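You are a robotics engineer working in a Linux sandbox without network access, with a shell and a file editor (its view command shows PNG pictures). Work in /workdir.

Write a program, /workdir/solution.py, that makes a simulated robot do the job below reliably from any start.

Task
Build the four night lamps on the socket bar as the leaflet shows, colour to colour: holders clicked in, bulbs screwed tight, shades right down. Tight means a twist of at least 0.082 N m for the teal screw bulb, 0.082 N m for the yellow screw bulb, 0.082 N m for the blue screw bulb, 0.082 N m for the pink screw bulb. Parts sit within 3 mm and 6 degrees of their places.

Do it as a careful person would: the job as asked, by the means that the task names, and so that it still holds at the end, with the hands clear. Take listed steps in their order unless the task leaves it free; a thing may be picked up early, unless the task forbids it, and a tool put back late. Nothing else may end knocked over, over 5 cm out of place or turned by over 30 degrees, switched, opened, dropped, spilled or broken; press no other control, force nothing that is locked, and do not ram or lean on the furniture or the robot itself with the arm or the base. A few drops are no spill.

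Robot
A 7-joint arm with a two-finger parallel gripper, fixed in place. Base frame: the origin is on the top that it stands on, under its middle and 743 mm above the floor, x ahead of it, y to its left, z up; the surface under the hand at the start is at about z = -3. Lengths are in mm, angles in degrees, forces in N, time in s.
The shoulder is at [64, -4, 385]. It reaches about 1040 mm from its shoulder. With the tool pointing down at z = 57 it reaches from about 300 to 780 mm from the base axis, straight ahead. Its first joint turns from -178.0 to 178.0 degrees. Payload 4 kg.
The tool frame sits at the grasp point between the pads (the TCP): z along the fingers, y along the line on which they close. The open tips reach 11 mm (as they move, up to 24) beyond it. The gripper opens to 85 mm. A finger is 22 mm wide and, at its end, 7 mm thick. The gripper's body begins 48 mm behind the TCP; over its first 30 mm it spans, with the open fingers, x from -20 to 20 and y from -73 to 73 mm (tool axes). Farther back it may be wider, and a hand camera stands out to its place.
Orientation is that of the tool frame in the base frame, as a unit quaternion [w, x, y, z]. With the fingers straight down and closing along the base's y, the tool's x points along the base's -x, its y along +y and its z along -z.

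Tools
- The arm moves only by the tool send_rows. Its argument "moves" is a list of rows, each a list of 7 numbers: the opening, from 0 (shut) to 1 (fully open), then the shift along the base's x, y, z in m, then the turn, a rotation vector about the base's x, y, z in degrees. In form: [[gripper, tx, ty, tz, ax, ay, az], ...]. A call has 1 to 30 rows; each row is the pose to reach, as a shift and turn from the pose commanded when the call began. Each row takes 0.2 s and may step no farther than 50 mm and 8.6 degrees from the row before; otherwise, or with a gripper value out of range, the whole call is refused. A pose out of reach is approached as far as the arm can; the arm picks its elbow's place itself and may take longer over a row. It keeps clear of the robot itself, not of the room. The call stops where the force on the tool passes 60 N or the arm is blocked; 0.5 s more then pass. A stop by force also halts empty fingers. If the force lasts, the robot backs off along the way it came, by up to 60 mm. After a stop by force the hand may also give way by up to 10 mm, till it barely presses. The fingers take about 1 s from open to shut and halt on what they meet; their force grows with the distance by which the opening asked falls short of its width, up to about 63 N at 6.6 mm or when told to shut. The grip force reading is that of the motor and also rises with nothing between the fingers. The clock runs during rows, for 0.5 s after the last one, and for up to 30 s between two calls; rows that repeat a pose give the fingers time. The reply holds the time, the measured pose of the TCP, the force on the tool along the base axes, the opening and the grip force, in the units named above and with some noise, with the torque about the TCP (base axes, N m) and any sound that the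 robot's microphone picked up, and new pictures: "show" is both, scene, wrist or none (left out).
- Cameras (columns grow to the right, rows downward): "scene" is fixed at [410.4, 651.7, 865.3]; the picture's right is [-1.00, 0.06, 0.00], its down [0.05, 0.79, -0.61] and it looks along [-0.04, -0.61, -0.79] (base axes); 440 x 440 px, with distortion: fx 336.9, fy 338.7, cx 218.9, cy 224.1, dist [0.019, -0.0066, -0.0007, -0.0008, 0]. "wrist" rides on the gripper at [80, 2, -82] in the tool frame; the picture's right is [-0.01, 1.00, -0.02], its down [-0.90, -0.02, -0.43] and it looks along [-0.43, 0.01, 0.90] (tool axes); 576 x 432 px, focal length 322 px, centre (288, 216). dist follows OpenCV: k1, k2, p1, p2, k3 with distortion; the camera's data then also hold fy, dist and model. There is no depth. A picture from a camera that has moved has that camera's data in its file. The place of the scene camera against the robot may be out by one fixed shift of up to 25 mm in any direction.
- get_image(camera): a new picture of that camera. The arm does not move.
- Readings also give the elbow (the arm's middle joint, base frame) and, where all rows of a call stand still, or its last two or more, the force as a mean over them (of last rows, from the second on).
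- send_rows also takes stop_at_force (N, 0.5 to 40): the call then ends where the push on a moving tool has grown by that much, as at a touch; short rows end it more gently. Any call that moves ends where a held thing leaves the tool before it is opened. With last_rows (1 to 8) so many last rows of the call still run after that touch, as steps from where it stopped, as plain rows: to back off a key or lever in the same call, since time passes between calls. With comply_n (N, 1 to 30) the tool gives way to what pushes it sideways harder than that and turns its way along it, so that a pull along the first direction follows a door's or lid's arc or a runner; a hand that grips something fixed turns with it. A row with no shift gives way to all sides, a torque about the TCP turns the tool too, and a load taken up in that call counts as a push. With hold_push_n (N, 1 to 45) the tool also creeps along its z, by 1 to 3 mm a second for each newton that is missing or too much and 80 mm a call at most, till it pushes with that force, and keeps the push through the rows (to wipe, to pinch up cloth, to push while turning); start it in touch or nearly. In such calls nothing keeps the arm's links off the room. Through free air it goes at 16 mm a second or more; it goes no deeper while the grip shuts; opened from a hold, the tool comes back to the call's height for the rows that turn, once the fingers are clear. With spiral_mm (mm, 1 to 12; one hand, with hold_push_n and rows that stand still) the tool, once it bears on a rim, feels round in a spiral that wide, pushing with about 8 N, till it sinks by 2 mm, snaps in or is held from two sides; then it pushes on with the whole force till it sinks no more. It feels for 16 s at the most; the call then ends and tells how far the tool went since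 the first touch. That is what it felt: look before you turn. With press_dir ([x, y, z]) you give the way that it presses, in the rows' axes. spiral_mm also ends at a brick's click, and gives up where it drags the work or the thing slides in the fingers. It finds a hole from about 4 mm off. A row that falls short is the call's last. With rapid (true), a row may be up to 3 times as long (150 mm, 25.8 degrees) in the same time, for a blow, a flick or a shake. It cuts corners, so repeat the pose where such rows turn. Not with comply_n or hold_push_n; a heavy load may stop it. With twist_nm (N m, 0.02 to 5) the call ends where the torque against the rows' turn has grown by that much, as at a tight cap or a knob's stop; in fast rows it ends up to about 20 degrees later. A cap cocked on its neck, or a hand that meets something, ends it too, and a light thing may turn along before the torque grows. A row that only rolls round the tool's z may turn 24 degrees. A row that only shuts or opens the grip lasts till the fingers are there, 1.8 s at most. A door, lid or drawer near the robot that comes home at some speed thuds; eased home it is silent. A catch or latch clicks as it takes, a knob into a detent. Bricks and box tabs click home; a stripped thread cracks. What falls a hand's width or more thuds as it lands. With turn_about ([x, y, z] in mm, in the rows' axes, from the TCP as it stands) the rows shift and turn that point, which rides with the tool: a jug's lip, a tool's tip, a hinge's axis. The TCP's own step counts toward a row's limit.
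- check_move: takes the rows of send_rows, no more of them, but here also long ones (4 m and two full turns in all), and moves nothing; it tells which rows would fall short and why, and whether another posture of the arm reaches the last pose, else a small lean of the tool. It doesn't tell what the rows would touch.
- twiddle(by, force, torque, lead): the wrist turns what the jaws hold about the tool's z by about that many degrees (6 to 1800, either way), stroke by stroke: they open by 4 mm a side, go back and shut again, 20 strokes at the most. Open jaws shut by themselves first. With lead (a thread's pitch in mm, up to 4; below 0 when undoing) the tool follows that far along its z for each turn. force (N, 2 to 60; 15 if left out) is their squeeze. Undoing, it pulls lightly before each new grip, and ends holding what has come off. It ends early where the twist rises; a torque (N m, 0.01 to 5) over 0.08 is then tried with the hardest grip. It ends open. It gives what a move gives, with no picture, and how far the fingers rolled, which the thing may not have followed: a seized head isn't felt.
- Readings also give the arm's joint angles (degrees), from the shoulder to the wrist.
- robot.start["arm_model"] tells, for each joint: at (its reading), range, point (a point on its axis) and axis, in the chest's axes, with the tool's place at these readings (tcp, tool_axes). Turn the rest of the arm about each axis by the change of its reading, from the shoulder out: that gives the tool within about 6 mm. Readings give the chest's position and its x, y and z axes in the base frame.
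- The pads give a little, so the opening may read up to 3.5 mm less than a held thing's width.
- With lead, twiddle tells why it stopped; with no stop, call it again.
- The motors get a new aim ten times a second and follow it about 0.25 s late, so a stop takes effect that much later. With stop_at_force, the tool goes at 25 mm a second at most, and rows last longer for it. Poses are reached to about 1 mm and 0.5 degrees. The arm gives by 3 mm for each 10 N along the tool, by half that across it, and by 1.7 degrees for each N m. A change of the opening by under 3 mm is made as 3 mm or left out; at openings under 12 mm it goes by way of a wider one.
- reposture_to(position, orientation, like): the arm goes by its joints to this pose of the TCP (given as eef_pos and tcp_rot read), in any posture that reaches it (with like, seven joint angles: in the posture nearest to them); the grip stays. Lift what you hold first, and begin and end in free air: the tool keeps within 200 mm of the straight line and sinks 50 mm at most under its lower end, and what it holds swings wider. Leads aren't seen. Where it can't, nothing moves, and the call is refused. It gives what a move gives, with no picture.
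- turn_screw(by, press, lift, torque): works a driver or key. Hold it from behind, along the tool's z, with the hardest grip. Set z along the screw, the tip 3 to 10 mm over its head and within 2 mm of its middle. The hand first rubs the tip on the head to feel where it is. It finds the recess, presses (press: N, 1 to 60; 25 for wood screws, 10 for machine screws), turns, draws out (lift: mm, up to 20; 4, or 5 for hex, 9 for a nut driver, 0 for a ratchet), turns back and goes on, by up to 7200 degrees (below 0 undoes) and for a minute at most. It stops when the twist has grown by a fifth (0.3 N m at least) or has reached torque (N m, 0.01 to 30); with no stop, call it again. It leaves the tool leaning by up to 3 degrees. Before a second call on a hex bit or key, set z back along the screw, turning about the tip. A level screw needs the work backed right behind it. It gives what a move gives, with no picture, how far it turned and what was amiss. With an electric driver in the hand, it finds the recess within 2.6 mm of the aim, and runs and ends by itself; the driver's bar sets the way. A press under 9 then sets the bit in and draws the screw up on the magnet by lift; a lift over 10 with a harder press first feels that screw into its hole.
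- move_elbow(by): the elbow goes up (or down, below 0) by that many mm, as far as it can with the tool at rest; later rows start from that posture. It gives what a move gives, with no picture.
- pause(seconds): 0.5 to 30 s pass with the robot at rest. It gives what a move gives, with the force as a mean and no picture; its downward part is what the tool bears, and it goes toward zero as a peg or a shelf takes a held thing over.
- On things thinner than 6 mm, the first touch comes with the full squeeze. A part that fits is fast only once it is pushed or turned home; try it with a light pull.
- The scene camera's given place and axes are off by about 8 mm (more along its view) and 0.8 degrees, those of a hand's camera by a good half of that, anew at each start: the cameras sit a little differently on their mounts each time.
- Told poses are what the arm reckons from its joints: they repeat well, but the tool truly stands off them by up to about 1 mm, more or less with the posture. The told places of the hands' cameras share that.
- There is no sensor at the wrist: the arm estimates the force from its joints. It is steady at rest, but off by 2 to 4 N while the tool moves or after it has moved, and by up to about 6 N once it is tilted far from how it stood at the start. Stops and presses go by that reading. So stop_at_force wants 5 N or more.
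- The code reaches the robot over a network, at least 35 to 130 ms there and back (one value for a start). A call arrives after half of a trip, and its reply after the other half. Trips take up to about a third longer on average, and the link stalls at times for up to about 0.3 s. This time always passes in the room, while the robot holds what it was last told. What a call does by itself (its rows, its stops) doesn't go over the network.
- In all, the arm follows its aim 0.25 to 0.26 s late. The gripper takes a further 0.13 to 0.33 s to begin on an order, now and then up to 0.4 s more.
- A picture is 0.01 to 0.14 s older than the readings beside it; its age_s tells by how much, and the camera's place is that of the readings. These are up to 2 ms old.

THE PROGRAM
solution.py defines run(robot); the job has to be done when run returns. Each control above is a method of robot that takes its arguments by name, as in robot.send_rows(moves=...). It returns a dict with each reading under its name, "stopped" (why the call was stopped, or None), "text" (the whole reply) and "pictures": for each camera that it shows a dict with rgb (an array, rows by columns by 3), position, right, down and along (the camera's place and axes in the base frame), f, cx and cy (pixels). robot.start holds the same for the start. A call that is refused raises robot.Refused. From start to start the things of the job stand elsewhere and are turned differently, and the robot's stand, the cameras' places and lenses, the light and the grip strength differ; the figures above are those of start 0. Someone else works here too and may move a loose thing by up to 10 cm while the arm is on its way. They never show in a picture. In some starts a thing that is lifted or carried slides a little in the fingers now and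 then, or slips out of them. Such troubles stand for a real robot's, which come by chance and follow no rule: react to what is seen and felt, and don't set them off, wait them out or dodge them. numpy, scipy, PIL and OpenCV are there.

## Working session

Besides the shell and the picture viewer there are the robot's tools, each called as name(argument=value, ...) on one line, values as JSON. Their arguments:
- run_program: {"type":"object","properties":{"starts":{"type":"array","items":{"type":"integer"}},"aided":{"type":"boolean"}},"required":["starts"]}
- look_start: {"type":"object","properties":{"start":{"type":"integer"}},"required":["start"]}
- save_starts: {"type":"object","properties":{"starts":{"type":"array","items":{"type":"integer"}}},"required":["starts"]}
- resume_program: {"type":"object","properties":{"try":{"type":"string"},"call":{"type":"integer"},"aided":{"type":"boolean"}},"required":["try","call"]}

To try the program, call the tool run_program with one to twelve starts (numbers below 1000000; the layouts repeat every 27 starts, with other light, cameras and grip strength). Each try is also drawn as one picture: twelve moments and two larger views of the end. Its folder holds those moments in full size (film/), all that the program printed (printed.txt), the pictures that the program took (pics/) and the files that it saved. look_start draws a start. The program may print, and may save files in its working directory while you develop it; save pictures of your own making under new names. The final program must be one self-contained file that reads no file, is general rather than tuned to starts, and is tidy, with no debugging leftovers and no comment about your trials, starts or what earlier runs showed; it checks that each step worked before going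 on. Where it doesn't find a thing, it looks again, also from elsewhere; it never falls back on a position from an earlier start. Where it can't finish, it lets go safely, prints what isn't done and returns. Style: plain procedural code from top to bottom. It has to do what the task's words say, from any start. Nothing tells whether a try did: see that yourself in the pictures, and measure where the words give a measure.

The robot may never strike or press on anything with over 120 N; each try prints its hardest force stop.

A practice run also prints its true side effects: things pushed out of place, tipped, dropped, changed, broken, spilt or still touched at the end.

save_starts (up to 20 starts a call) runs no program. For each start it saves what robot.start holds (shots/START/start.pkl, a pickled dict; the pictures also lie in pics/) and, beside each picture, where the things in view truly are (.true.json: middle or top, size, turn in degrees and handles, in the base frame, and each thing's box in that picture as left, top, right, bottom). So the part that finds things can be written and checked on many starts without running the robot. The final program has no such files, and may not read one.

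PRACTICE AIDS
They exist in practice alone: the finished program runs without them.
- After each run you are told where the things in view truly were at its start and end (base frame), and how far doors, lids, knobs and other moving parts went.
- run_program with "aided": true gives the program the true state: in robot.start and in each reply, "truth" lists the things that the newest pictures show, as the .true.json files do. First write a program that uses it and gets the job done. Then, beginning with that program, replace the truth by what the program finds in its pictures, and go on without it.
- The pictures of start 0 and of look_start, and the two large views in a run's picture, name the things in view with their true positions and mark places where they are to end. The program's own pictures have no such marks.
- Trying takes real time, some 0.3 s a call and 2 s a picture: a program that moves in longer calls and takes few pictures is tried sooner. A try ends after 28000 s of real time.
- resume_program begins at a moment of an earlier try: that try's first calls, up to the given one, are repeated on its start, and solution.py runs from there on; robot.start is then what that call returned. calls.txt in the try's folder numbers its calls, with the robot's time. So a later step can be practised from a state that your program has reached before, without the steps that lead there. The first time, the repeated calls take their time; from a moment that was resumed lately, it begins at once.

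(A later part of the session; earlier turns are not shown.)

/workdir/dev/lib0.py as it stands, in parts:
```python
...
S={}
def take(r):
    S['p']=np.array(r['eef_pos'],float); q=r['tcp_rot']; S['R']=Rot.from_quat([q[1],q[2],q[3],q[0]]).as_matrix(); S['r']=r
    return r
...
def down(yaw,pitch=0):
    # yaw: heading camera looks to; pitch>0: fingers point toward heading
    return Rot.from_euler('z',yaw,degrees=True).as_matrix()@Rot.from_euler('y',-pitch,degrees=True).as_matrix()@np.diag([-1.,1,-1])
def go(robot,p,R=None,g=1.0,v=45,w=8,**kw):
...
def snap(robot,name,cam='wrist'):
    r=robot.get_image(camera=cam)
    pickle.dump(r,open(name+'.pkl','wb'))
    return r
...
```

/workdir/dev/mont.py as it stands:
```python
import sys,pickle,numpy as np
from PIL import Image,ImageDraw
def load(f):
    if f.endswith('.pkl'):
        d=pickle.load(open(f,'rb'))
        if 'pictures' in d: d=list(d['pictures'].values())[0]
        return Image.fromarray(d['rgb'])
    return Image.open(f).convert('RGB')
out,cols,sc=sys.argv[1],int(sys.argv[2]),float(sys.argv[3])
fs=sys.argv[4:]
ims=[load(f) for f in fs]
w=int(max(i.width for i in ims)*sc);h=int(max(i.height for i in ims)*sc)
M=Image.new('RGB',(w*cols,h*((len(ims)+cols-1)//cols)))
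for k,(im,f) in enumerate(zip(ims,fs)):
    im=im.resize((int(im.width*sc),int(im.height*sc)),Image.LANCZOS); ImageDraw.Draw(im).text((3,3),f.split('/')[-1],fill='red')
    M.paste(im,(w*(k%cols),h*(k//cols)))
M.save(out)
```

View /workdir/view/a.png

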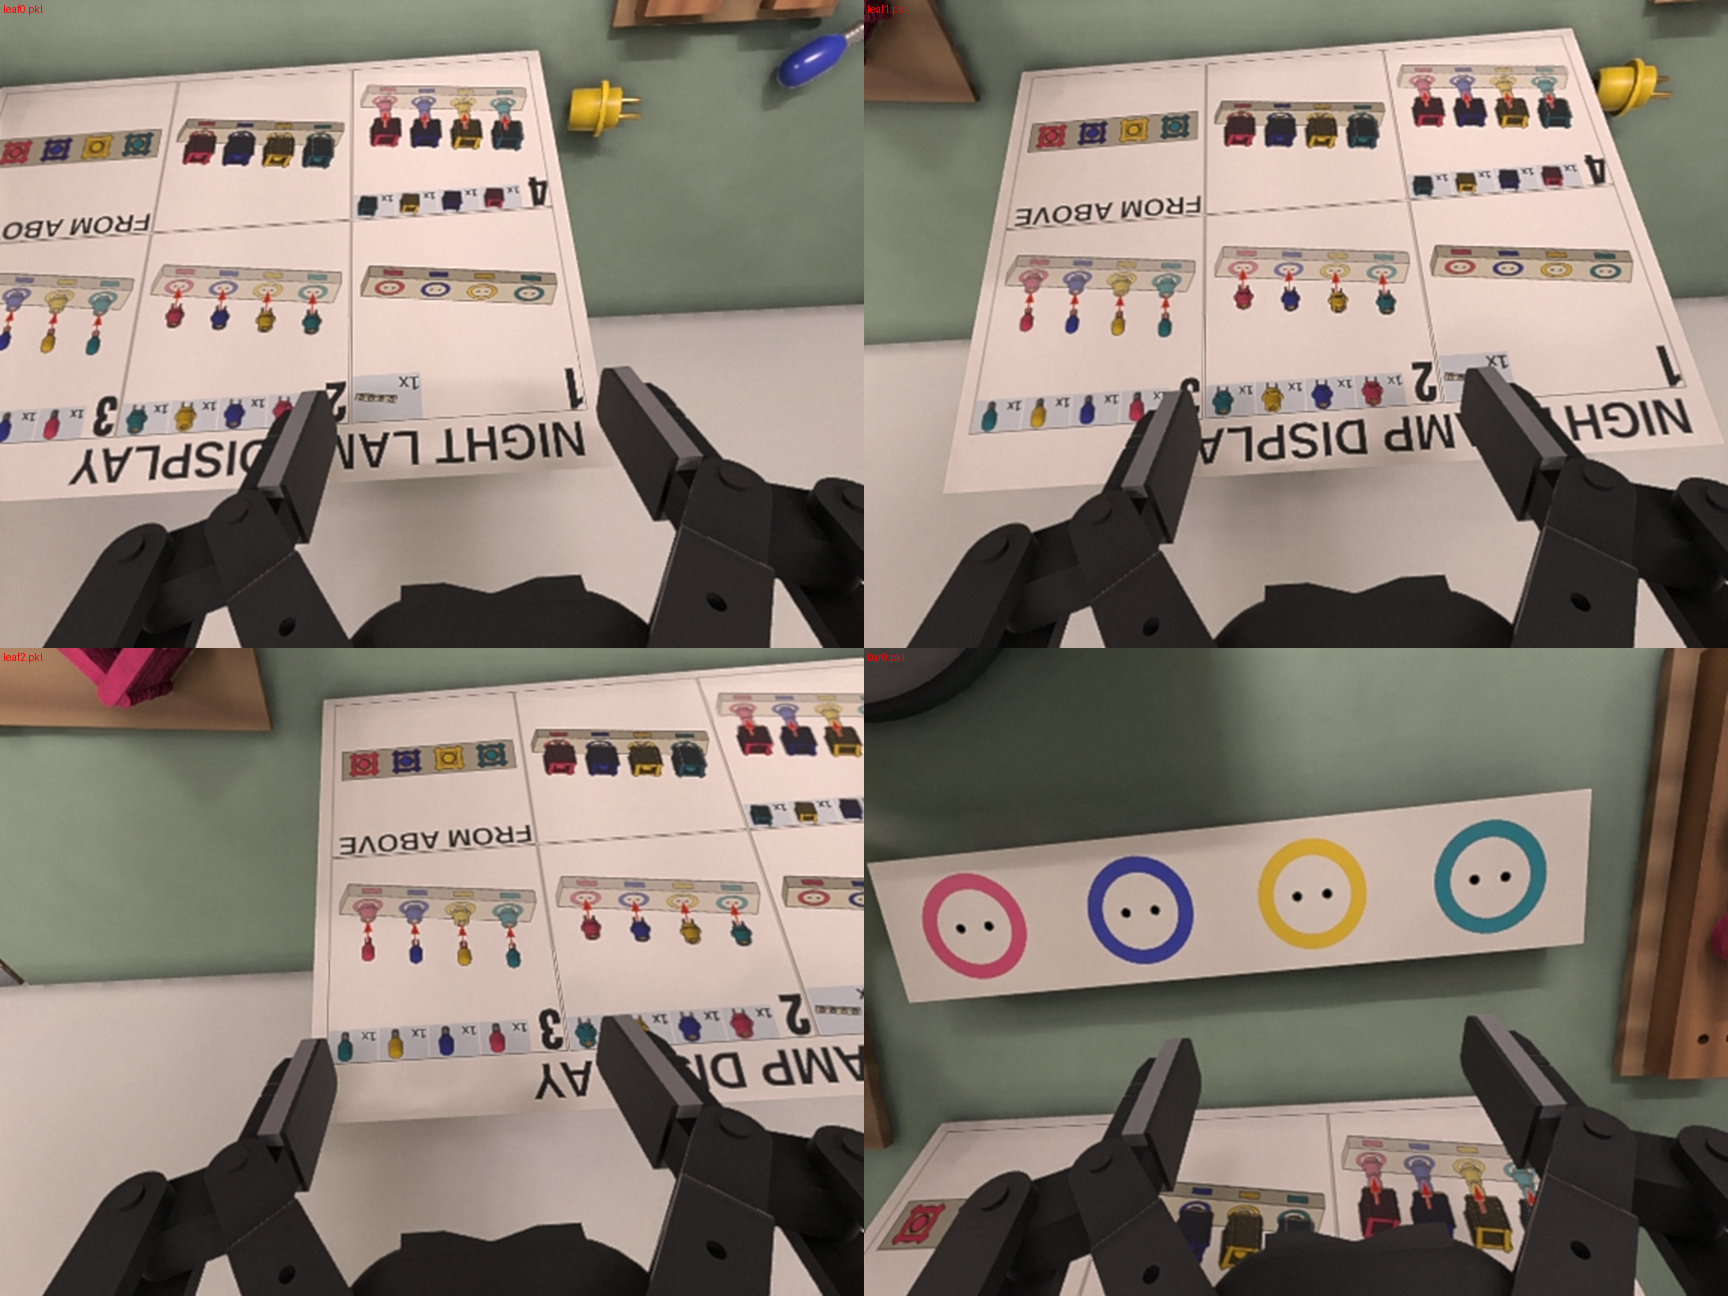

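View /workdir/view/b.png

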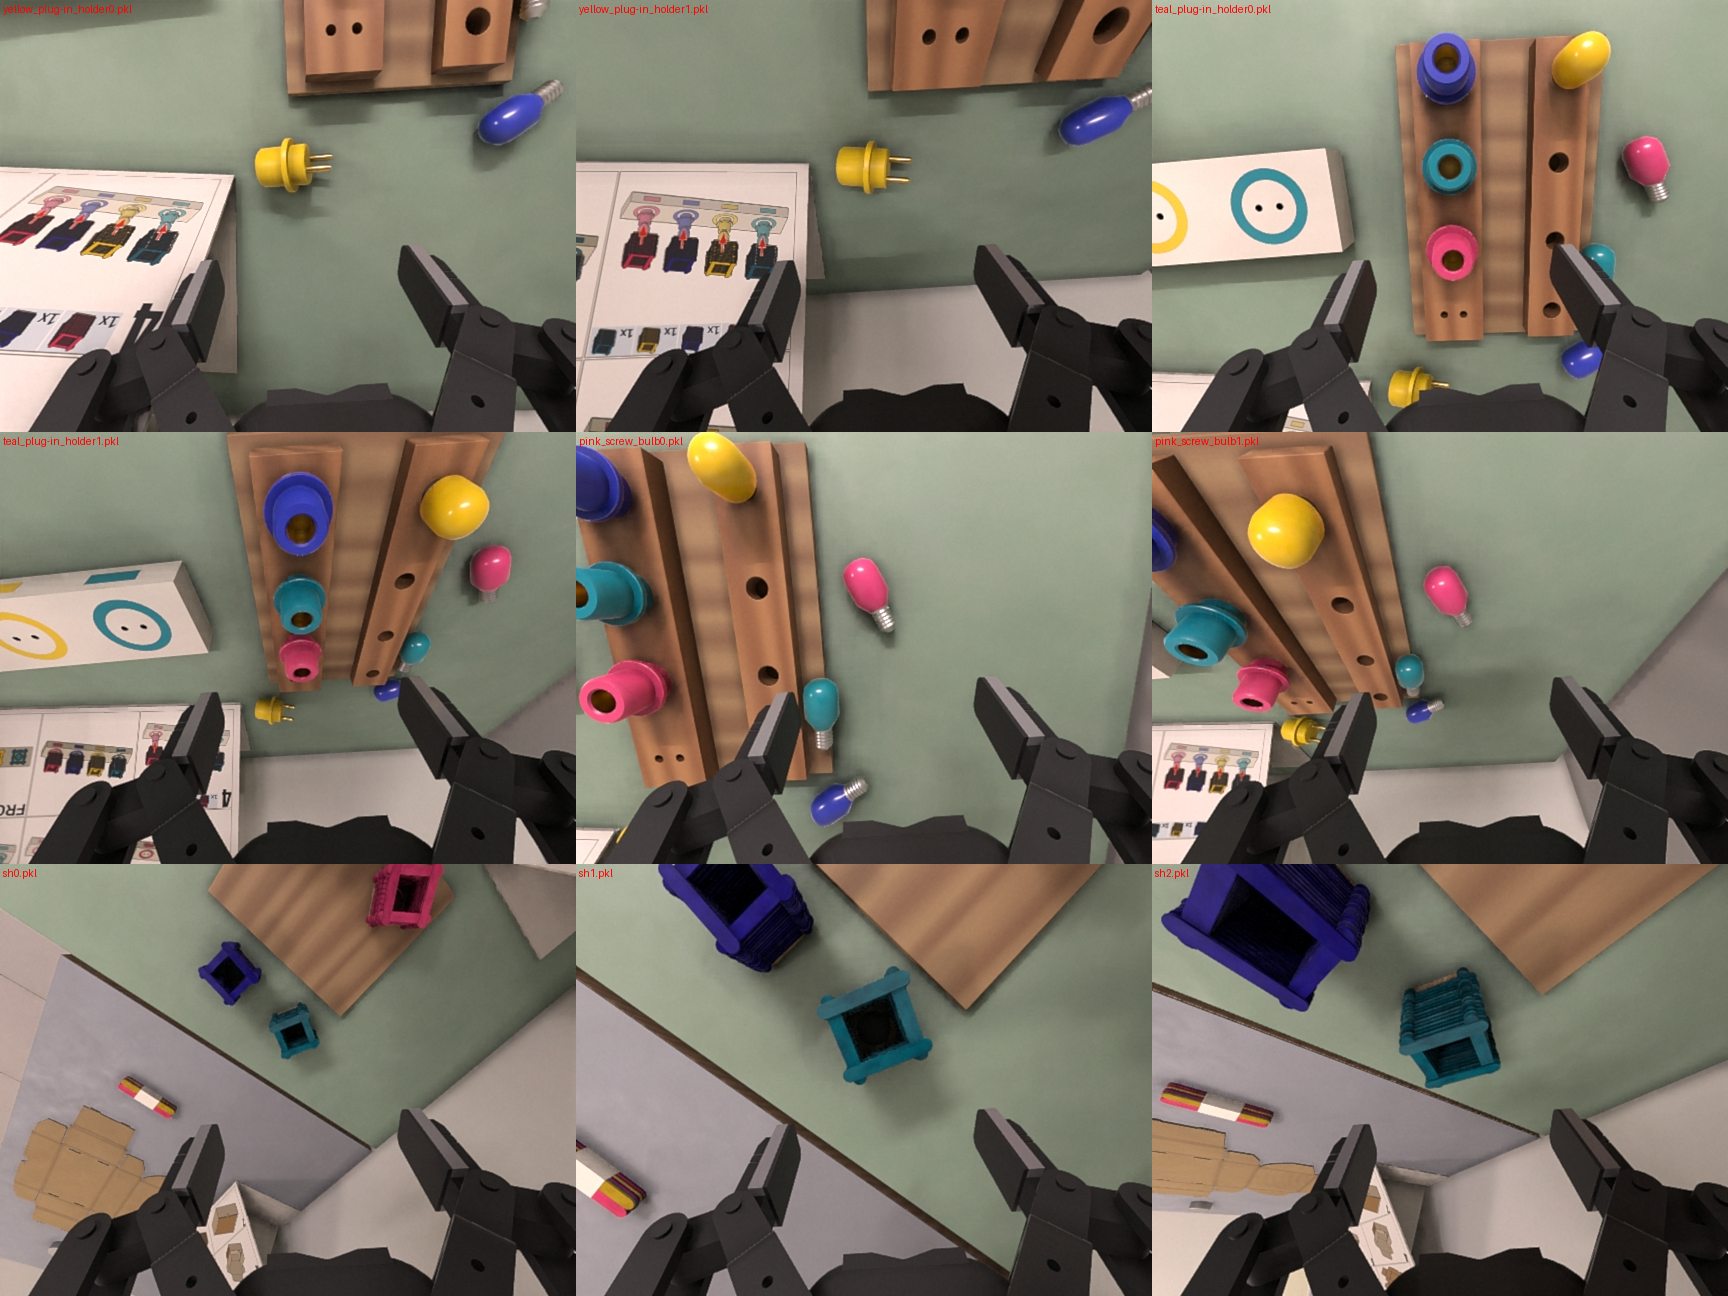

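```bash
cd /workdir/runs/004_start14; cat > /tmp/z.py <<'E'
import pickle,numpy as np
from PIL import Image
L=[('yellow_plug-in_holder0',293,165,55),('yellow_plug-in_holder1',297,167,55),('teal_plug-in_holder0',297,167,55),('pink_screw_bulb0',293,162,55),('pink_screw_bulb0',50,255,55),('sh1',298,162,70),('sh2',298,162,70),('leaf2',280,75,60),('leaf2',410,75,65)]
M=Image.new('RGB',(1500,1500))
for k,(n,x,y,h) in enumerate(L):
    d=pickle.load(open(n+'.pkl','rb'))
    im=Image.fromarray(d['pictures']['wrist']['rgb']).crop((x-h,y-h,x+h,y+h))
    if n.startswith('sh'): im=Image.fromarray((255*(np.array(im)/255.)**0.5).astype('uint8'))
    if n.startswith('leaf'): im=im.rotate(180)
    M.paste(im.resize((500,500),Image.BICUBIC),(500*(k%3),500*(k//3)))
M.save('/workdir/view/a.png')
print(d.keys()); print(d['text'])
E
python3 /tmp/z.py; cat calls.txt | head -5 | cut -c1-200
```

```text
dict_keys(['stopped', 'text', 'taken', 'truth', 'pictures'])
taken
1 1.0 s send_rows
2 2.9 s send_rows
3 4.6 s send_rows
4 4.7 s get_image
5 5.9 s send_rows
```

View /workdir/view/a.png

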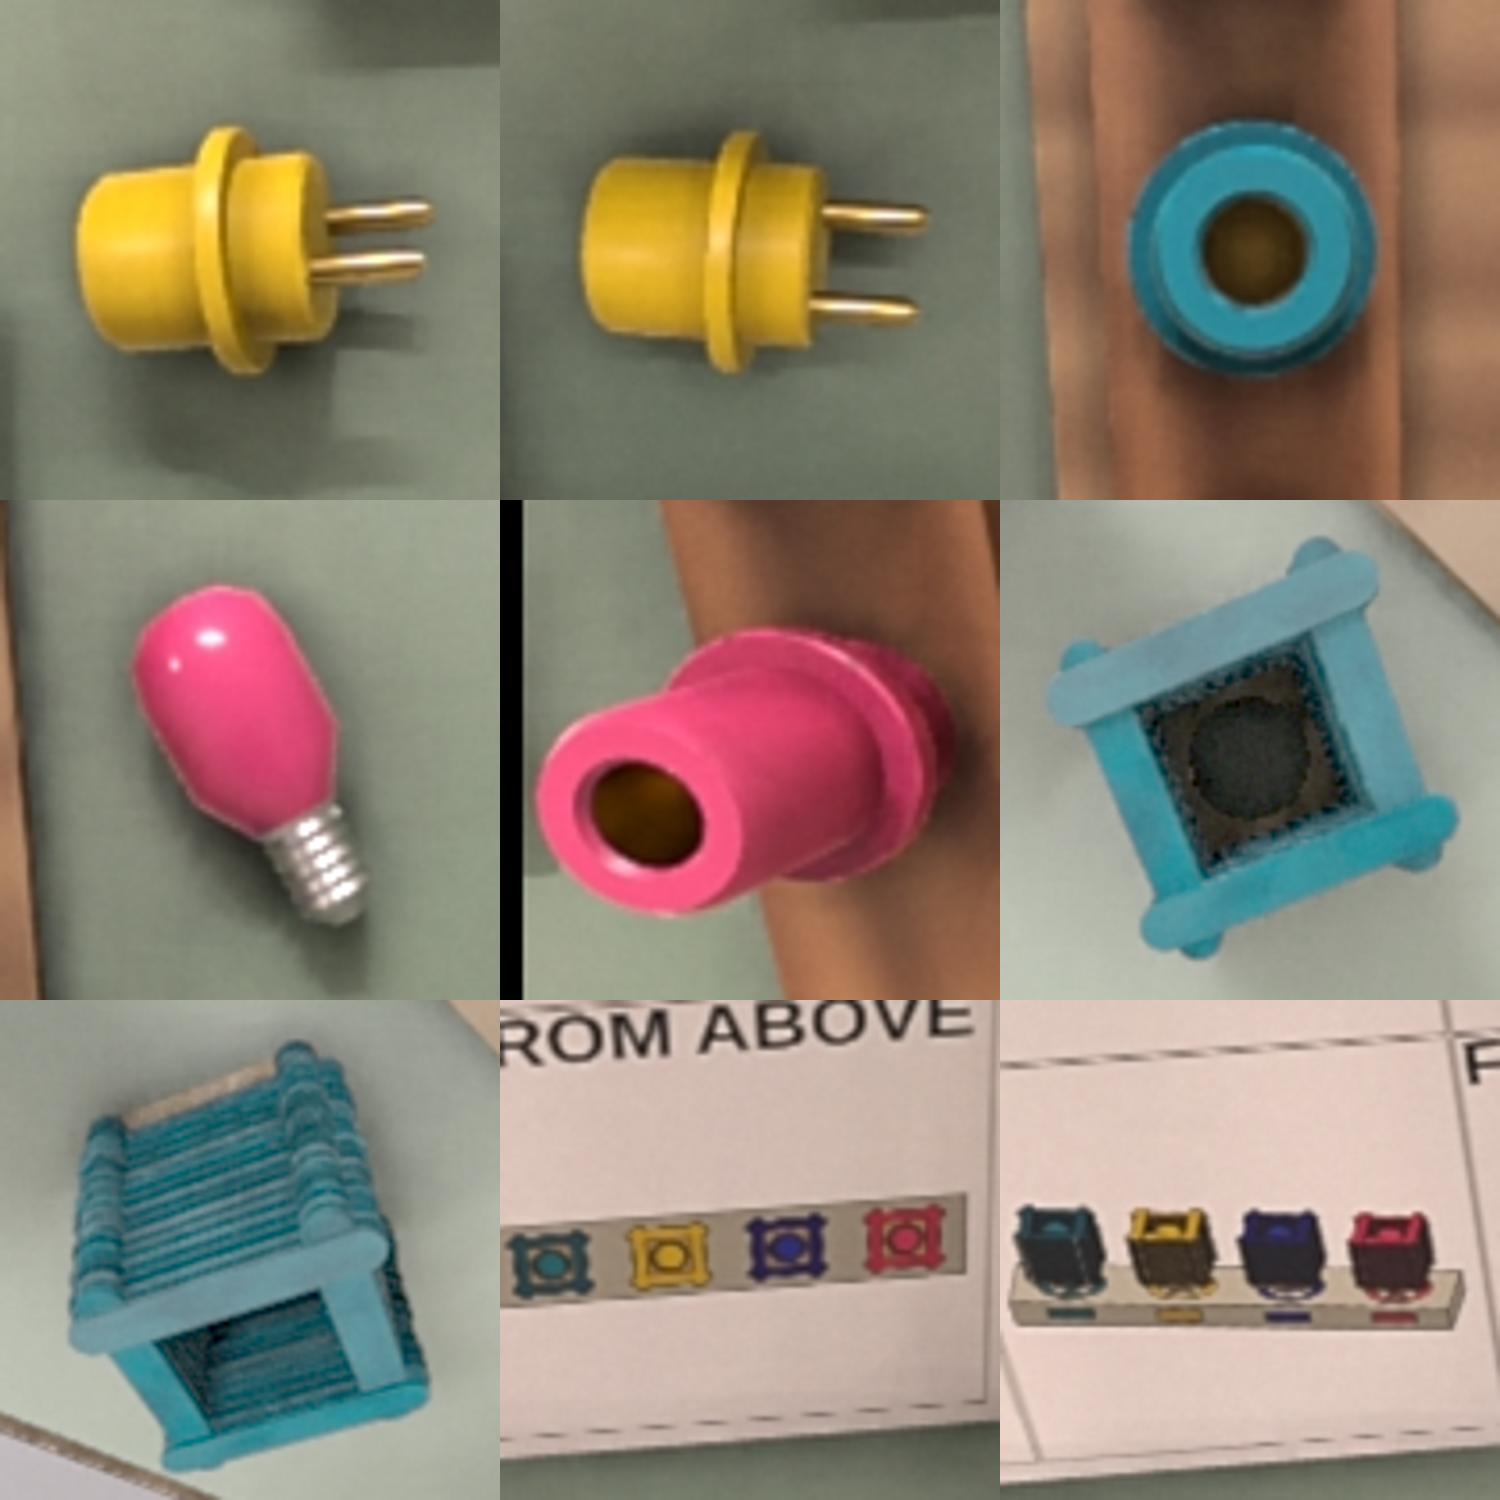

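View /workdir/runs/004_start14/film.png

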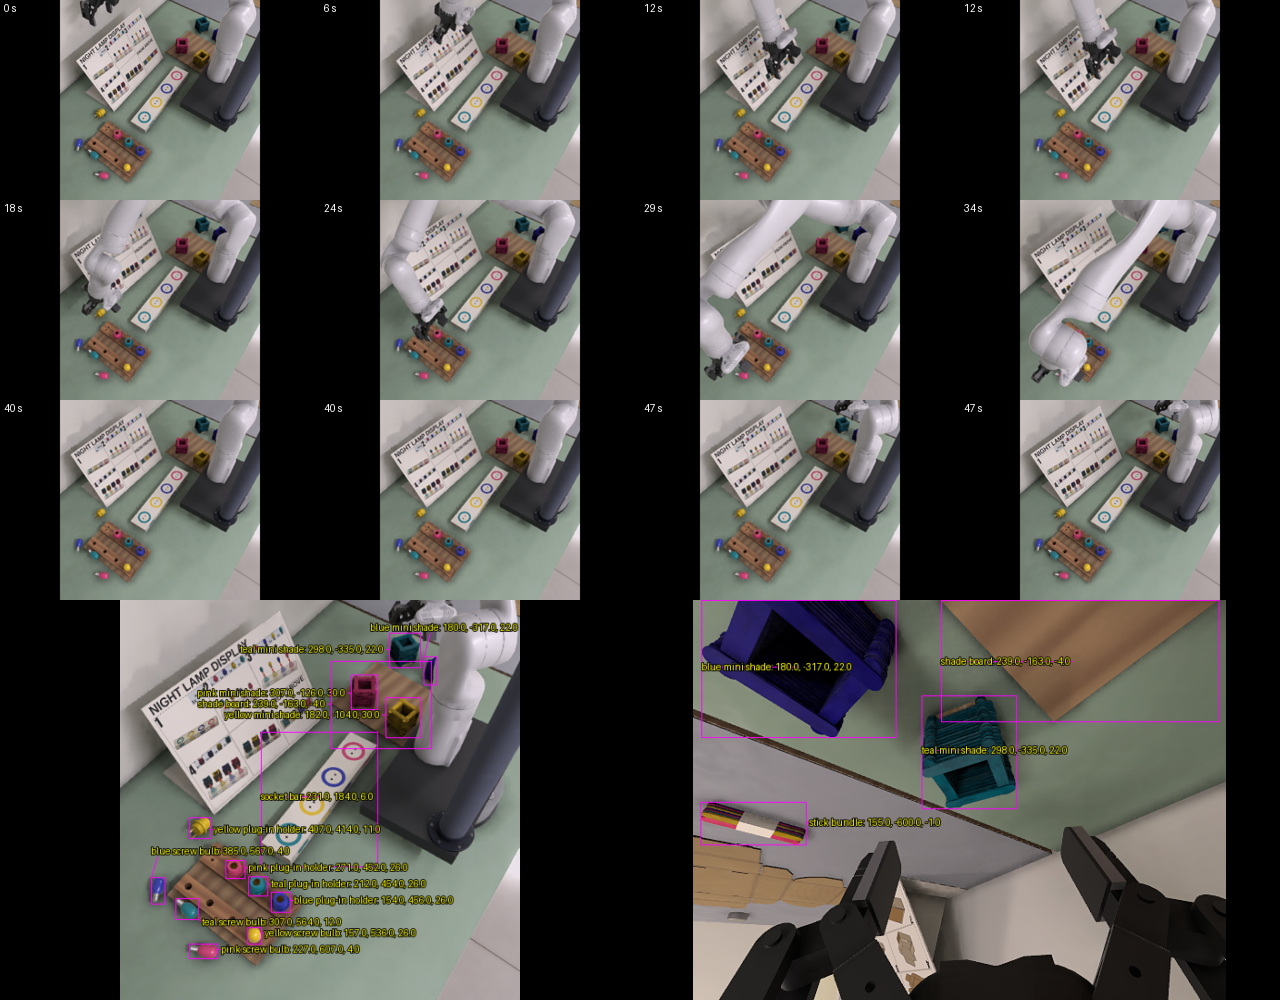

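```bash
cd /workdir; cat > /tmp/m.py <<'E'
import pickle,json,numpy as np
from scipy.spatial.transform import Rotation as Rot
def back(c,u,v,z):
    d=c['along']+c['right']*(u-c['cx'])/c['f']+c['down']*(v-c['cy'])/c.get('fy',c['f'])
    return c['position']+d*(z-c['position'][2])/d[2]
c=pickle.load(open('runs/004_start14/bar0.pkl','rb'))['pictures']['wrist']
s=369/390
for u,v in [(961,929),(989,926),(1126,913),(1155,910),(1297,896),(1327,893),(1474,880),(1505,877),(1258,896),(1274,896),(1351,892),(1367,892)]:
    print(np.round((back(c,(u-864)/1.5,(v-648)/1.5,21.5)-[231,184,0])/s,1))
for k in range(27):
    d=pickle.load(open(f'shots/{k}/start.pkl','rb')); c=d['pictures']['wrist']; q=d['tcp_rot']; R=Rot.from_quat(q[1:]+q[:1]).as_matrix()
    T={x['name']:x for x in json.load(open(f'shots/{k}/pics/000_scene.true.json'))['things']}
    b=T['socket bar']; s=b['size'][0]/390; a=np.radians(b['yaw']); u=np.array([np.cos(a),np.sin(a)]); n=np.array([-u[1],u[0]])
    L=T.get('night lamp leaflet'); B=T.get('bulb board')
    rel=lambda x:(int((np.array(x['centre'][:2])-b['centre'][:2])@u),int((np.array(x['centre'][:2])-b['centre'][:2])@n),int(x['yaw']-b['yaw']))
    print(k,np.round(R.T@(c['position']-d['eef_pos'])),np.round(R.T@c['along'],2),[int(np.linalg.norm(np.array(b['centre'][:2])+u*t*s-[60,0])) for t in(-135,-45,45,135)],'leaf',L and (rel(L),L['size'][0]),'board',B and rel(B),'ysh',int(np.linalg.norm(np.array(T['yellow mini shade']['centre'][:2])-[60,0])) if 'yellow mini shade' in T else None)
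for k,pts in [(13,[(172,222),(292,262),(270,336),(150,292),(168,283)]),(2,[(98,199),(248,240),(210,330),(46,280),(70,268)]),(6,[(211,265),(165,322),(68,250),(85,250)]),(16,[(255,298),(255,378),(110,370),(135,296),(128,358)])]:
    c=pickle.load(open(f'shots/{k}/start.pkl','rb'))['pictures']['scene']
    print(k,[np.round(back(c,u,v,100)[:2]).tolist() for u,v in pts])
m=pickle.load(open('shots/0/start.pkl','rb'))['arm_model']
P=np.array(m['point']+[m['tcp']]);A=np.array(m['axis']+m['tool_axes'])
for i in range(7):
    R=Rot.from_rotvec(-A[i]/np.linalg.norm(A[i])*m['at'][i],degrees=True).as_matrix()
    P[i+1:]=(P[i+1:]-P[i])@R.T+P[i]; A[i+1:]=A[i+1:]@R.T
print(np.round(P,1),np.round(A,3))
E
python3 /tmp/m.py
```

```text
[  -2.2 -147.2   22.7]
[  -2.5 -131.    22.7]
[ -2.7 -53.3  22.7]
[ -2.9 -37.1  22.7]
[-3.5 40.1 22.7]
[-3.6 56.1 22.7]
[ -3.4 132.8  22.7]
[ -3.5 148.6  22.7]
[-5.4 19.4 22.7]
[-4.6 27.9 22.7]
[-3.  68.8 22.7]
[-2.3 77.2 22.7]
0 [ 81.   3. -81.] [-0.43  0.01  0.9 ] [435, 362, 298, 248] leaf None board None ysh None
1 [ 79.   0. -78.] [-0.38 -0.03  0.92] [366, 301, 249, 218] leaf None board (-286, 27, -6) ysh 190
2 [ 78.   6. -82.] [-0.43 -0.04  0.9 ] [350, 281, 227, 200] leaf None board (-313, 50, -2) ysh 230
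3 [ 78.  -5. -80.] [-0.4  -0.01  0.92] [413, 345, 289, 254] leaf None board (-308, 14, -1) ysh 220
4 [ 76.  -4. -76.] [-0.38  0.06  0.92] [460, 373, 291, 221] leaf None board None ysh 159
5 [ 78.  -5. -80.] [-0.39  0.04  0.92] [402, 327, 263, 219] leaf ((8, 260, 0), 413.0) board (-302, 23, 0) ysh 188
6 [ 80.  -3. -76.] [-0.5   0.03  0.87] [413, 347, 293, 257] leaf None board (-295, 39, -2) ysh 214
7 [ 86.  -2. -81.] [-0.44  0.04  0.9 ] [410, 331, 259, 204] leaf ((9, 259, 7), 389.0) board (-312, 37, -1) ysh 147
8 [ 76.  -6. -78.] [-0.42 -0.04  0.9 ] [400, 320, 247, 189] leaf ((-9, 240, 5), 423.0) board (-307, -2, 3) ysh 143
9 [ 79.   2. -76.] [-0.42  0.04  0.91] [442, 378, 325, 289] leaf None board (-294, 36, -6) ysh 201
10 [ 78.  -4. -82.] [-0.45 -0.04  0.89] [381, 311, 254, 222] leaf None board (-317, 40, -3) ysh 265
11 [ 76.   2. -77.] [-0.44 -0.05  0.9 ] [449, 380, 318, 270] leaf None board (-308, -4, 2) ysh 200
12 [ 81.  -1. -80.] [-0.45 -0.01  0.89] [362, 298, 245, 213] leaf None board (-284, 25, -2) ysh 209
13 [ 80.  -5. -80.] [-0.38  0.03  0.92] [339, 272, 222, 203] leaf ((-28, 268, 3), 443.0) board None ysh 235
14 [ 80.  -3. -79.] [-0.46 -0.04  0.88] [355, 283, 221, 180] leaf ((20, 222, -1), 393.0) board None ysh 160
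15 [ 77.  -5. -82.] [-0.48  0.02  0.88] [428, 359, 300, 260] leaf ((16, 257, 0), 431.0) board (-296, 6, 0) ysh 248
16 [ 77.   2. -80.] [-0.43 -0.04  0.9 ] [423, 348, 282, 233] leaf ((-8, 244, 0), 413.0) board (-314, 9, 2) ysh 230
17 [ 78.   1. -76.] [-0.38 -0.01  0.93] [391, 314, 245, 192] leaf ((7, 256, 3), 440.0) board (-288, -2, 3) ysh 202
18 [ 78.  -0. -76.] [-0.45  0.01  0.89] [445, 373, 308, 257] leaf ((23, 260, -3), 433.0) board (-298, 36, -3) ysh 205
19 [ 79.  -1. -79.] [-0.5   0.06  0.86] [414, 339, 278, 242] leaf ((0, 270, 0), 434.0) board (-309, 29, 0) ysh 260
20 [ 77.  -2. -80.] [-0.47  0.02  0.88] [282, 246, 239, 262] leaf None board (-290, 34, -6) ysh 312
21 [ 79.  -5. -81.] [-0.37  0.06  0.93] [374, 313, 268, 251] leaf None board (-311, 8, 3) ysh 264
22 [ 85.   1. -82.] [-0.45  0.02  0.89] [357, 280, 221, 194] leaf ((-1, 277, -4), 398.0) board (-319, 16, 3) ysh 247
23 [ 77.  -4. -81.] [-0.36 -0.06  0.93] [403, 318, 238, 168] leaf ((-73, 261, 13), 429.0) board (-313, -55, 14) ysh 198
24 [ 82.   0. -79.] [-0.49 -0.03  0.87] [441, 358, 281, 215] leaf ((30, 273, -1), 439.0) board (-304, 39, -2) ysh 129
25 [ 79.   3. -81.] [-0.5  -0.03  0.87] [425, 336, 251, 177] leaf None board (-308, -15, 5) ysh 142
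26 [ 78.  -5. -81.] [-0.5   0.05  0.87] [429, 364, 307, 266] leaf ((30, 260, 1), 400.0) board (-285, 11, 1) ysh 233
13 [[125.0, 207.0], [131.0, -149.0], [-77.0, -153.0], [-78.0, 194.0], [-39.0, 156.0]]
2 [[149.0, 250.0], [159.0, -102.0], [-69.0, -109.0], [-81.0, 238.0], [-39.0, 209.0]]
6 [[111.0, -125.0], [-78.0, -121.0], [-82.0, 222.0], [-55.0, 184.0]]
16 [[125.0, -123.0], [-94.0, -132.0], [-103.0, 214.0], [105.0, 196.0], [-69.0, 178.0]]
[[ 6.0000e+01  0.0000e+00 -1.2830e+02]
 [ 6.0100e+01 -5.4000e+00  0.0000e+00]
 [ 6.0000e+01 -1.1700e+01  2.1040e+02]
 [ 6.0100e+01 -5.4000e+00  4.2080e+02]
 [ 6.0100e+01  1.0000e+00  6.2910e+02]
 [ 6.0100e+01  1.1000e+00  7.3510e+02]
 [ 6.0100e+01  1.3000e+00  9.0260e+02]
 [ 6.0200e+01  1.4000e+00  1.0446e+03]] [[ 0.  0.  1.]
 [-0.  1.  0.]
 [-0.  0. -1.]
 [-0.  1.  0.]
 [-0.  0. -1.]
 [-0.  1.  0.]
 [-0.  0. -1.]
 [-1. -0.  0.]
 [ 0. -1. -0.]
 [ 0. -0.  1.]]
```

```bash
cd /workdir; cat >> dev/lib0.py <<'E'
def truth(robot,name=None,cam='wrist'):
    r=snap(robot,name,cam) if name else robot.get_image(camera=cam)
    return {x['name']:x for x in r['truth']}
def brief(r):
    return ' | '.join(l for l in r['text'].split('\n') if not l.startswith(('chest','elbow','joint angles','tcp_rot')))
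def show(T,*names):
    for n in names:
        x=T.get(n); print('   TRUE',n,x and (x['centre'],x['yaw'],x['tilt']))
def rows(robot,m,**kw):
    r=take(robot.send_rows(moves=m,**kw)); print('rows',kw,brief(r)); return r
def grip(robot,mm):
    return rows(robot,[[mm/85,0,0,0,0,0,0]])
E
cat dev/lib0.py > solution.py; cat >> solution.py <<'E'
def run(robot):
    take(robot.start)
    T={x['name']:x for x in robot.start['truth']}
    b=T['socket bar']; c=np.array(b['centre']); s=b['size'][0]/390
    u=np.array([np.cos(np.radians(b['yaw'])),np.sin(np.radians(b['yaw'])),0])
    sock=c-u*139*s; sock[2]=b['foot_top_z'][1]
    h=T['teal plug-in holder']; p=np.array(h['centre'])
    print(robot.check_move(moves=[[1,-0.2,-0.3,-0.2,0,0,0],[1,0.5,0,0,0,0,0]]))
    print(robot.check_move(moves=[[1,0.02,0,0,0,0,0]]))
    R=down(h['yaw']-90); q=Rot.from_matrix(R).as_quat()
    t=time.time(); r=take(robot.reposture_to(position=list(p+[0,0,130]),orientation=[q[3],*q[:3]],like=[23,40,0,80,0,60,0])); print(r['text'],time.time()-t)
    go(robot,p+[0,0,100],R,0.55); truth(robot,'a0')
    go(robot,p+[0,0,34],R,0.55,v=15)
    grip(robot,0)
    go(robot,p+[0,0,120],R,0,v=15); show(truth(robot,'a1'),'teal plug-in holder')
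    R=down(b['yaw']-90)
    go(robot,sock+[0,0,130],R,0)
    go(robot,sock+[0,0,70],R,0);  show(truth(robot,'a2'),'teal plug-in holder')
    rows(robot,[[0,0,0,-0.002*(i+1),0,0,0] for i in range(15)],stop_at_force=6); show(truth(robot,'a3'),'teal plug-in holder')
    rows(robot,[[0,0,0,0,0,0,0]]*5,hold_push_n=40,spiral_mm=5); show(truth(robot,'a4'),'teal plug-in holder','socket bar')
    print(S['r'].keys())
    grip(robot,45)
    go(robot,sock+[0,0,150],R,0.55); show(truth(robot,'a5'),'teal plug-in holder','socket bar')
    p=np.array(T['teal screw bulb']['centre'])
    go(robot,p+[0,0,120],R,0.55)
    go(robot,p+[0,0,28],R,0.55,v=15)
    grip(robot,23)
    go(robot,p+[0,0,140],R,23/85,v=15); show(truth(robot,'a6'),'teal screw bulb')
    hp=np.array(truth(robot,cam='scene').get('teal plug-in holder',{'centre':sock})['centre']); hp[2]=sock[2]
    go(robot,hp+[0,0,150],R,23/85)
    go(robot,hp+[0,0,100],R,23/85,v=15); show(truth(robot,'a7'),'teal screw bulb','teal plug-in holder')
    rows(robot,[[23/85,0,0,-0.002*(i+1),0,0,0] for i in range(15)],stop_at_force=6); show(truth(robot,'a8'),'teal screw bulb')
E
```

```text
(no output)
```

run_program(starts=[3], aided=true)

```text
start 3: the program ran to its end; ended at 45 s after 30 calls; force stops 0; side effects: lamps bulb teal is still touched; picture: runs/005_start3/film.png
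truly, at the start (base frame, mm): socket bar middle [375.0, -11.0, 9.0], turned -130.0 degrees; teal mini shade middle [275.0, -260.0, 34.0], turned 125.0 degrees; yellow mini shade middle [158.0, -198.0, 34.0], turned -135.0 degrees; blue mini shade middle [-5.0, -353.0, 25.0], turned -154.0 degrees; pink mini shade middle [155.0, -358.0, 34.0], turned -43.0 degrees; teal plug-in holder middle [533.0, 204.0, 30.0], turned -131.0 degrees; teal screw bulb middle [636.0, 227.0, 30.0], turned 67.0 degrees; yellow plug-in holder middle [552.0, 25.0, 14.0], turned -27.0 degrees; yellow screw bulb middle [589.0, 268.0, 30.0], turned -77.0 degrees; blue plug-in holder middle [486.0, 245.0, 30.0], turned -131.0 degrees; blue screw bulb middle [684.0, 186.0, 30.0], turned -129.0 degrees; pink plug-in holder middle [581.0, 163.0, 30.0], turned -131.0 degrees; pink screw bulb middle [541.0, 309.0, 30.0], turned -152.0 degrees; bulb board middle [585.0, 216.0, 7.0], turned -131.0 degrees
truly, at the end (base frame, mm): socket bar middle [375.0, -11.0, 9.0], turned -130.0 degrees; teal mini shade middle [275.0, -260.0, 34.0], turned 125.0 degrees; yellow mini shade middle [158.0, -198.0, 34.0], turned -135.0 degrees; blue mini shade middle [-5.0, -353.0, 25.0], turned -154.0 degrees; pink mini shade middle [155.0, -358.0, 34.0], turned -43.0 degrees; teal plug-in holder middle [468.0, 101.0, 35.0], turned -130.0 degrees; teal screw bulb middle [468.0, 101.0, 78.0], turned 67.0 degrees; yellow plug-in holder middle [552.0, 25.0, 14.0], turned -27.0 degrees; yellow screw bulb middle [589.0, 268.0, 30.0], turned -77.0 degrees; blue plug-in holder middle [486.0, 245.0, 30.0], turned -131.0 degrees; blue screw bulb middle [684.0, 186.0, 30.0], turned -129.0 degrees; pink plug-in holder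 middle [581.0, 163.0, 30.0], turned -131.0 degrees; pink screw bulb middle [541.0, 309.0, 30.0], turned -152.0 degrees; bulb board middle [585.0, 216.0, 7.0], turned -131.0 degrees; night lamp leaflet middle [557.0, -190.0, 133.0], turned -131.0 degrees
t_keys(['stopped', 'text', 'time_s', 'eef_pos', 'tcp_rot', 'force', 'mean force', 'wrist_torque', 'finger_gap', 'gripper_force', 'joint angles', 'elbow', "joints allow a turn about the tool's z of", 'the tool went since the first touch', 'chest position', 'chest axes', 'heard', 'stopped in row 5', 'truth', 'pictures'])
rows {} time_s: 29.1 | eef_pos: [468.5, 101.0, 68.7] | force: [-0.6, 0.6, -0.1] | mean force: [-1.34, 0.61, -0.03] | wrist_torque: [-0.24, -0.06, 0.04] | finger_gap: 45.0 | gripper_force: 0.1 | joints allow a turn about the tool's z of: [180.0, -290.0]
go [465.3  96.6 175. ] err [-0.2 -0.8 -0.2] [-0.2  0.4 -0.1] None [36.3, 35.8, 33.6, 111.9, -30.0, 40.6, -24.5] F [0.4, 0.9, 0.7] gap 48.0 0.2 t 30.3 real 1.0
   TRUE teal plug-in holder ([468.0, 101.0, 35.0], -130.0, 0)
   TRUE socket bar ([375.0, -11.0, 9.0], -130.0, 0)
go [636. 227. 150.] err [ 0.1  0.5 -0.4] [ 0.4 -0.4 -0. ] None [36.3, 59.2, 33.4, 64.8, -31.2, 64.9, -43.0] F [0.7, 0.0, 1.3] gap 48.0 0.0 t 32.2 real 1.3
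go [636. 227.  58.] err [0.1 0.1 0.8] [-0.3 -0.   0.1] None [34.8, 66.3, 29.8, 66.9, -34.1, 55.1, -40.8] F [-1.8, -0.2, 2.2] gap 48.0 0.1 t 34.2 real 1.5
rows {} time_s: 35.6 | eef_pos: [636.3, 227.1, 57.9] | force: [-1.7, 0.3, 1.9] | mean force: [-1.72, 0.26, 1.88] | wrist_torque: [-0.08, -0.35, 0.04] | finger_gap: 25.7 | gripper_force: 12.8 | joints allow a turn about the tool's z of: [150.0, -270.0]
go [636. 227. 170.] err [-0.3  0.   1.1] [0.1 0.2 0.1] None [36.5, 57.0, 33.6, 65.1, -30.4, 65.9, -43.3] F [-1.7, 1.0, 0.8] gap 25.7 12.9 t 37.9 real 3.1
   TRUE teal screw bulb ([636.0, 227.0, 143.0], 67.0, 1)
go [468. 101. 175.] err [ 0.7  0.1 -0.4] [-0.1 -0.1  0.1] None [36.9, 36.6, 33.8, 110.4, -29.9, 42.0, -25.6] F [-2.0, -0.6, 0.4] gap 25.7 12.5 t 40.5 real 3.3
go [468. 101. 125.] err [-0.4 -0.5 -0.2] [ 0.  -0.3 -0.4] None [33.3, 42.1, 28.7, 112.1, -34.4, 34.8, -21.4] F [-1.3, 0.3, 1.3] gap 25.7 12.2 t 42.0 real 2.0
   TRUE teal screw bulb ([468.0, 101.0, 97.0], 67.0, 0)
   TRUE teal plug-in holder ([468.0, 101.0, 35.0], -130.0, 0)
rows {'stop_at_force': 6} time_s: 45.3 | eef_pos: [468.1, 101.2, 105.3] | force: [-1.1, 1.3, -0.3] | wrist_torque: [-0.02, -0.32, 0.07] | finger_gap: 25.7 | gripper_force: 12.9 | joints allow a turn about the tool's z of: [180.0, -290.0] | stopped in row 13: the force on the tool changed by as much as was asked; the commanded pose now lies on the row's line, as far along as the tool got
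   TRUE teal screw bulb ([468.0, 101.0, 78.0], 67.0, 1)
```

```bash
cd /workdir/runs/005_start3; head -29 printed.txt | cut -c1-900 | sed "s/'truth'.*//"; python3 /workdir/dev/mont.py /workdir/view/a.png 3 0.9 a[0-8].pkl
```

```text
{'stopped': None, 'text': 'would fall short: row 1, 2 (row 1: joint 4 at its end (1 is at the shoulder); short by 77.0 mm and 0.0 degrees; no clear posture reaches the last pose from here)', 'would fall short': 'row 1, 2 (row 1: joint 4 at its end (1 is at the shoulder); short by 77.0 mm and 0.0 degrees; no clear posture reaches the last pose from here)', 
{'stopped': None, 'text': 'every row is in reach', 'every row is in reach': '', 
time_s: 9.7
eef_pos: [532.6, 204.1, 159.9]
tcp_rot: [0.003, 0.937, -0.349, -0.001]
force: [0.3, 0.3, 1.8]
wrist_torque: [0.01, 0.05, 0.02]
finger_gap: 85.2
gripper_force: 0.1
joint angles: [44.1, 47.5, 35.2, 91.4, -32.5, 52.0, -38.0]
elbow: [289.2, 213.2, 666.9]
chest position: [-0.1, 0.1, 384.7]
chest axes: [[1.0, 0.0, 0.0], [0.0, 1.0, 0.0], [0.0, 0.0, 1.0]] 5.9513514041900635
go [533. 204. 130.] err [0.3 0.  0.2] [-0.4  0.  -0.1] None [42.6, 49.9, 33.0, 92.7, -34.6, 47.7, -36.0] F [0.3, 0.1, 1.6] gap 47.1 0.0 t 11.0 real 1.3
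go [533. 204.  64.] err [ 0.4  0.  -0.2] [0.3 0.  0.5] None [40.7, 56.6, 29.1, 93.0, -38.1, 40.7, -34.2] F [1.1, 0.1, 1.4] gap 47.1 0.0 t 12.7 real 1.3
rows {} time_s: 14.5 | eef_pos: [533.3, 203.7, 64.2] | force: [0.5, -0.2, 1.4] | mean force: [0.51, -0.09, 1.2] | wrist_torque: [0.02, 0.01, 0.04] | finger_gap: 29.1 | gripper_force: 68.6 | joints allow a turn about the tool's z of: [160.0, -290.0]
go [533. 204. 150.] err [0.4 0.1 0.6] [ 0.1  0.2 -0.1] None [43.2, 47.9, 33.5, 92.1, -32.2, 49.8, -38.1] F [-0.4, 0.2, 0.1] gap 29.1 69.0 t 16.5 real 2.9
   TRUE teal plug-in holder ([533.0, 204.0, 116.0], -130.0, 0)
go [465.3  96.6 155. ] err [-1.1 -0.1 -0.9] [-0.1 -0.2 -0.2] None [35.8, 38.7, 32.9, 112.2, -32.9, 38.9, -22.0] F [0.4, -1.3, 1.3] gap 29.1 68.9 t 18.0 real 2.1
go [465.3  96.6  95. ] err [ 0.3  0.  -0.1] [-0.   0.3  0.2] None [31.3, 45.3, 26.2, 113.6, -39.1, 29.8, -17.3] F [1.2, 0.8, 1.4] gap 29.1 68.9 t 19.1 real 1.5
   TRUE teal plug-in holder ([465.0, 97.0, 61.0], -130.0, 0)
rows {'stop_at_force': 6} time_s: 21.2 | eef_pos: [465.9, 96.9, 86.5] | force: [-1.6, 0.6, 1.3] | wrist_torque: [-0.09, -0.29, 0.12] | finger_gap: 29.1 | gripper_force: 68.3 | joints allow a turn about the tool's z of: [180.0, -290.0] | stopped in row 7: the force on the tool changed by as much as was asked; the commanded pose now lies on the row's line, as far along as the tool got
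   TRUE teal plug-in holder ([466.0, 97.0, 52.0], -130.0, 0)
rows {'hold_push_n': 40, 'spiral_mm': 5} time_s: 27.7 | eef_pos: [467.6, 100.9, 68.6] | force: [-1.8, 0.7, 1.0] | mean force: [-1.93, 0.04, 10.88] | wrist_torque: [0.08, -0.03, -0.04] | finger_gap: 29.1 | gripper_force: 68.6 | joints allow a turn about the tool's z of: [180.0, -290.0] | the tool went since the first touch: [1.6, 3.9, -17.7] | heard: snap | stopped in row 5: it sank and bears again, or is held from two sides; the commanded pose is now the measured one
   TRUE teal plug-in holder ([468.0, 101.0, 35.0], -130.0, 0)
   TRUE socket bar ([375.0, -11.0, 9.0], -130.0, 0)
dict_keys(['stopped', 'text', 'time_s', 'eef_pos', 'tcp_rot', 'force', 'mean force', 'wrist_torque', 'finger_gap', 'gripper_force', 'joint angles', 'elbow', "joints allow a turn about the tool's z of", 'the tool went since the first touch', 'chest position', 'chest axes', 'heard', 'stopped in row 5', 
rows {} time_s: 29.1 | eef_pos: [468.5, 101.0, 68.7] | force: [-0.6, 0.6, -0.1] | mean force: [-1.34, 0.61, -0.03] | wrist_torque: [-0.24, -0.06, 0.04] | finger_gap: 45.0 | gripper_force: 0.1 | joints allow a turn about the tool's z of: [180.0, -290.0]
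go [465.3  96.6 175. ] err [-0.2 -0.8 -0.2] [-0.2  0.4 -0.1] None [36.3, 35.8, 33.6, 111.9, -30.0, 40.6, -24.5] F [0.4, 0.9, 0.7] gap 48.0 0.2 t 30.3 real 1.0
```

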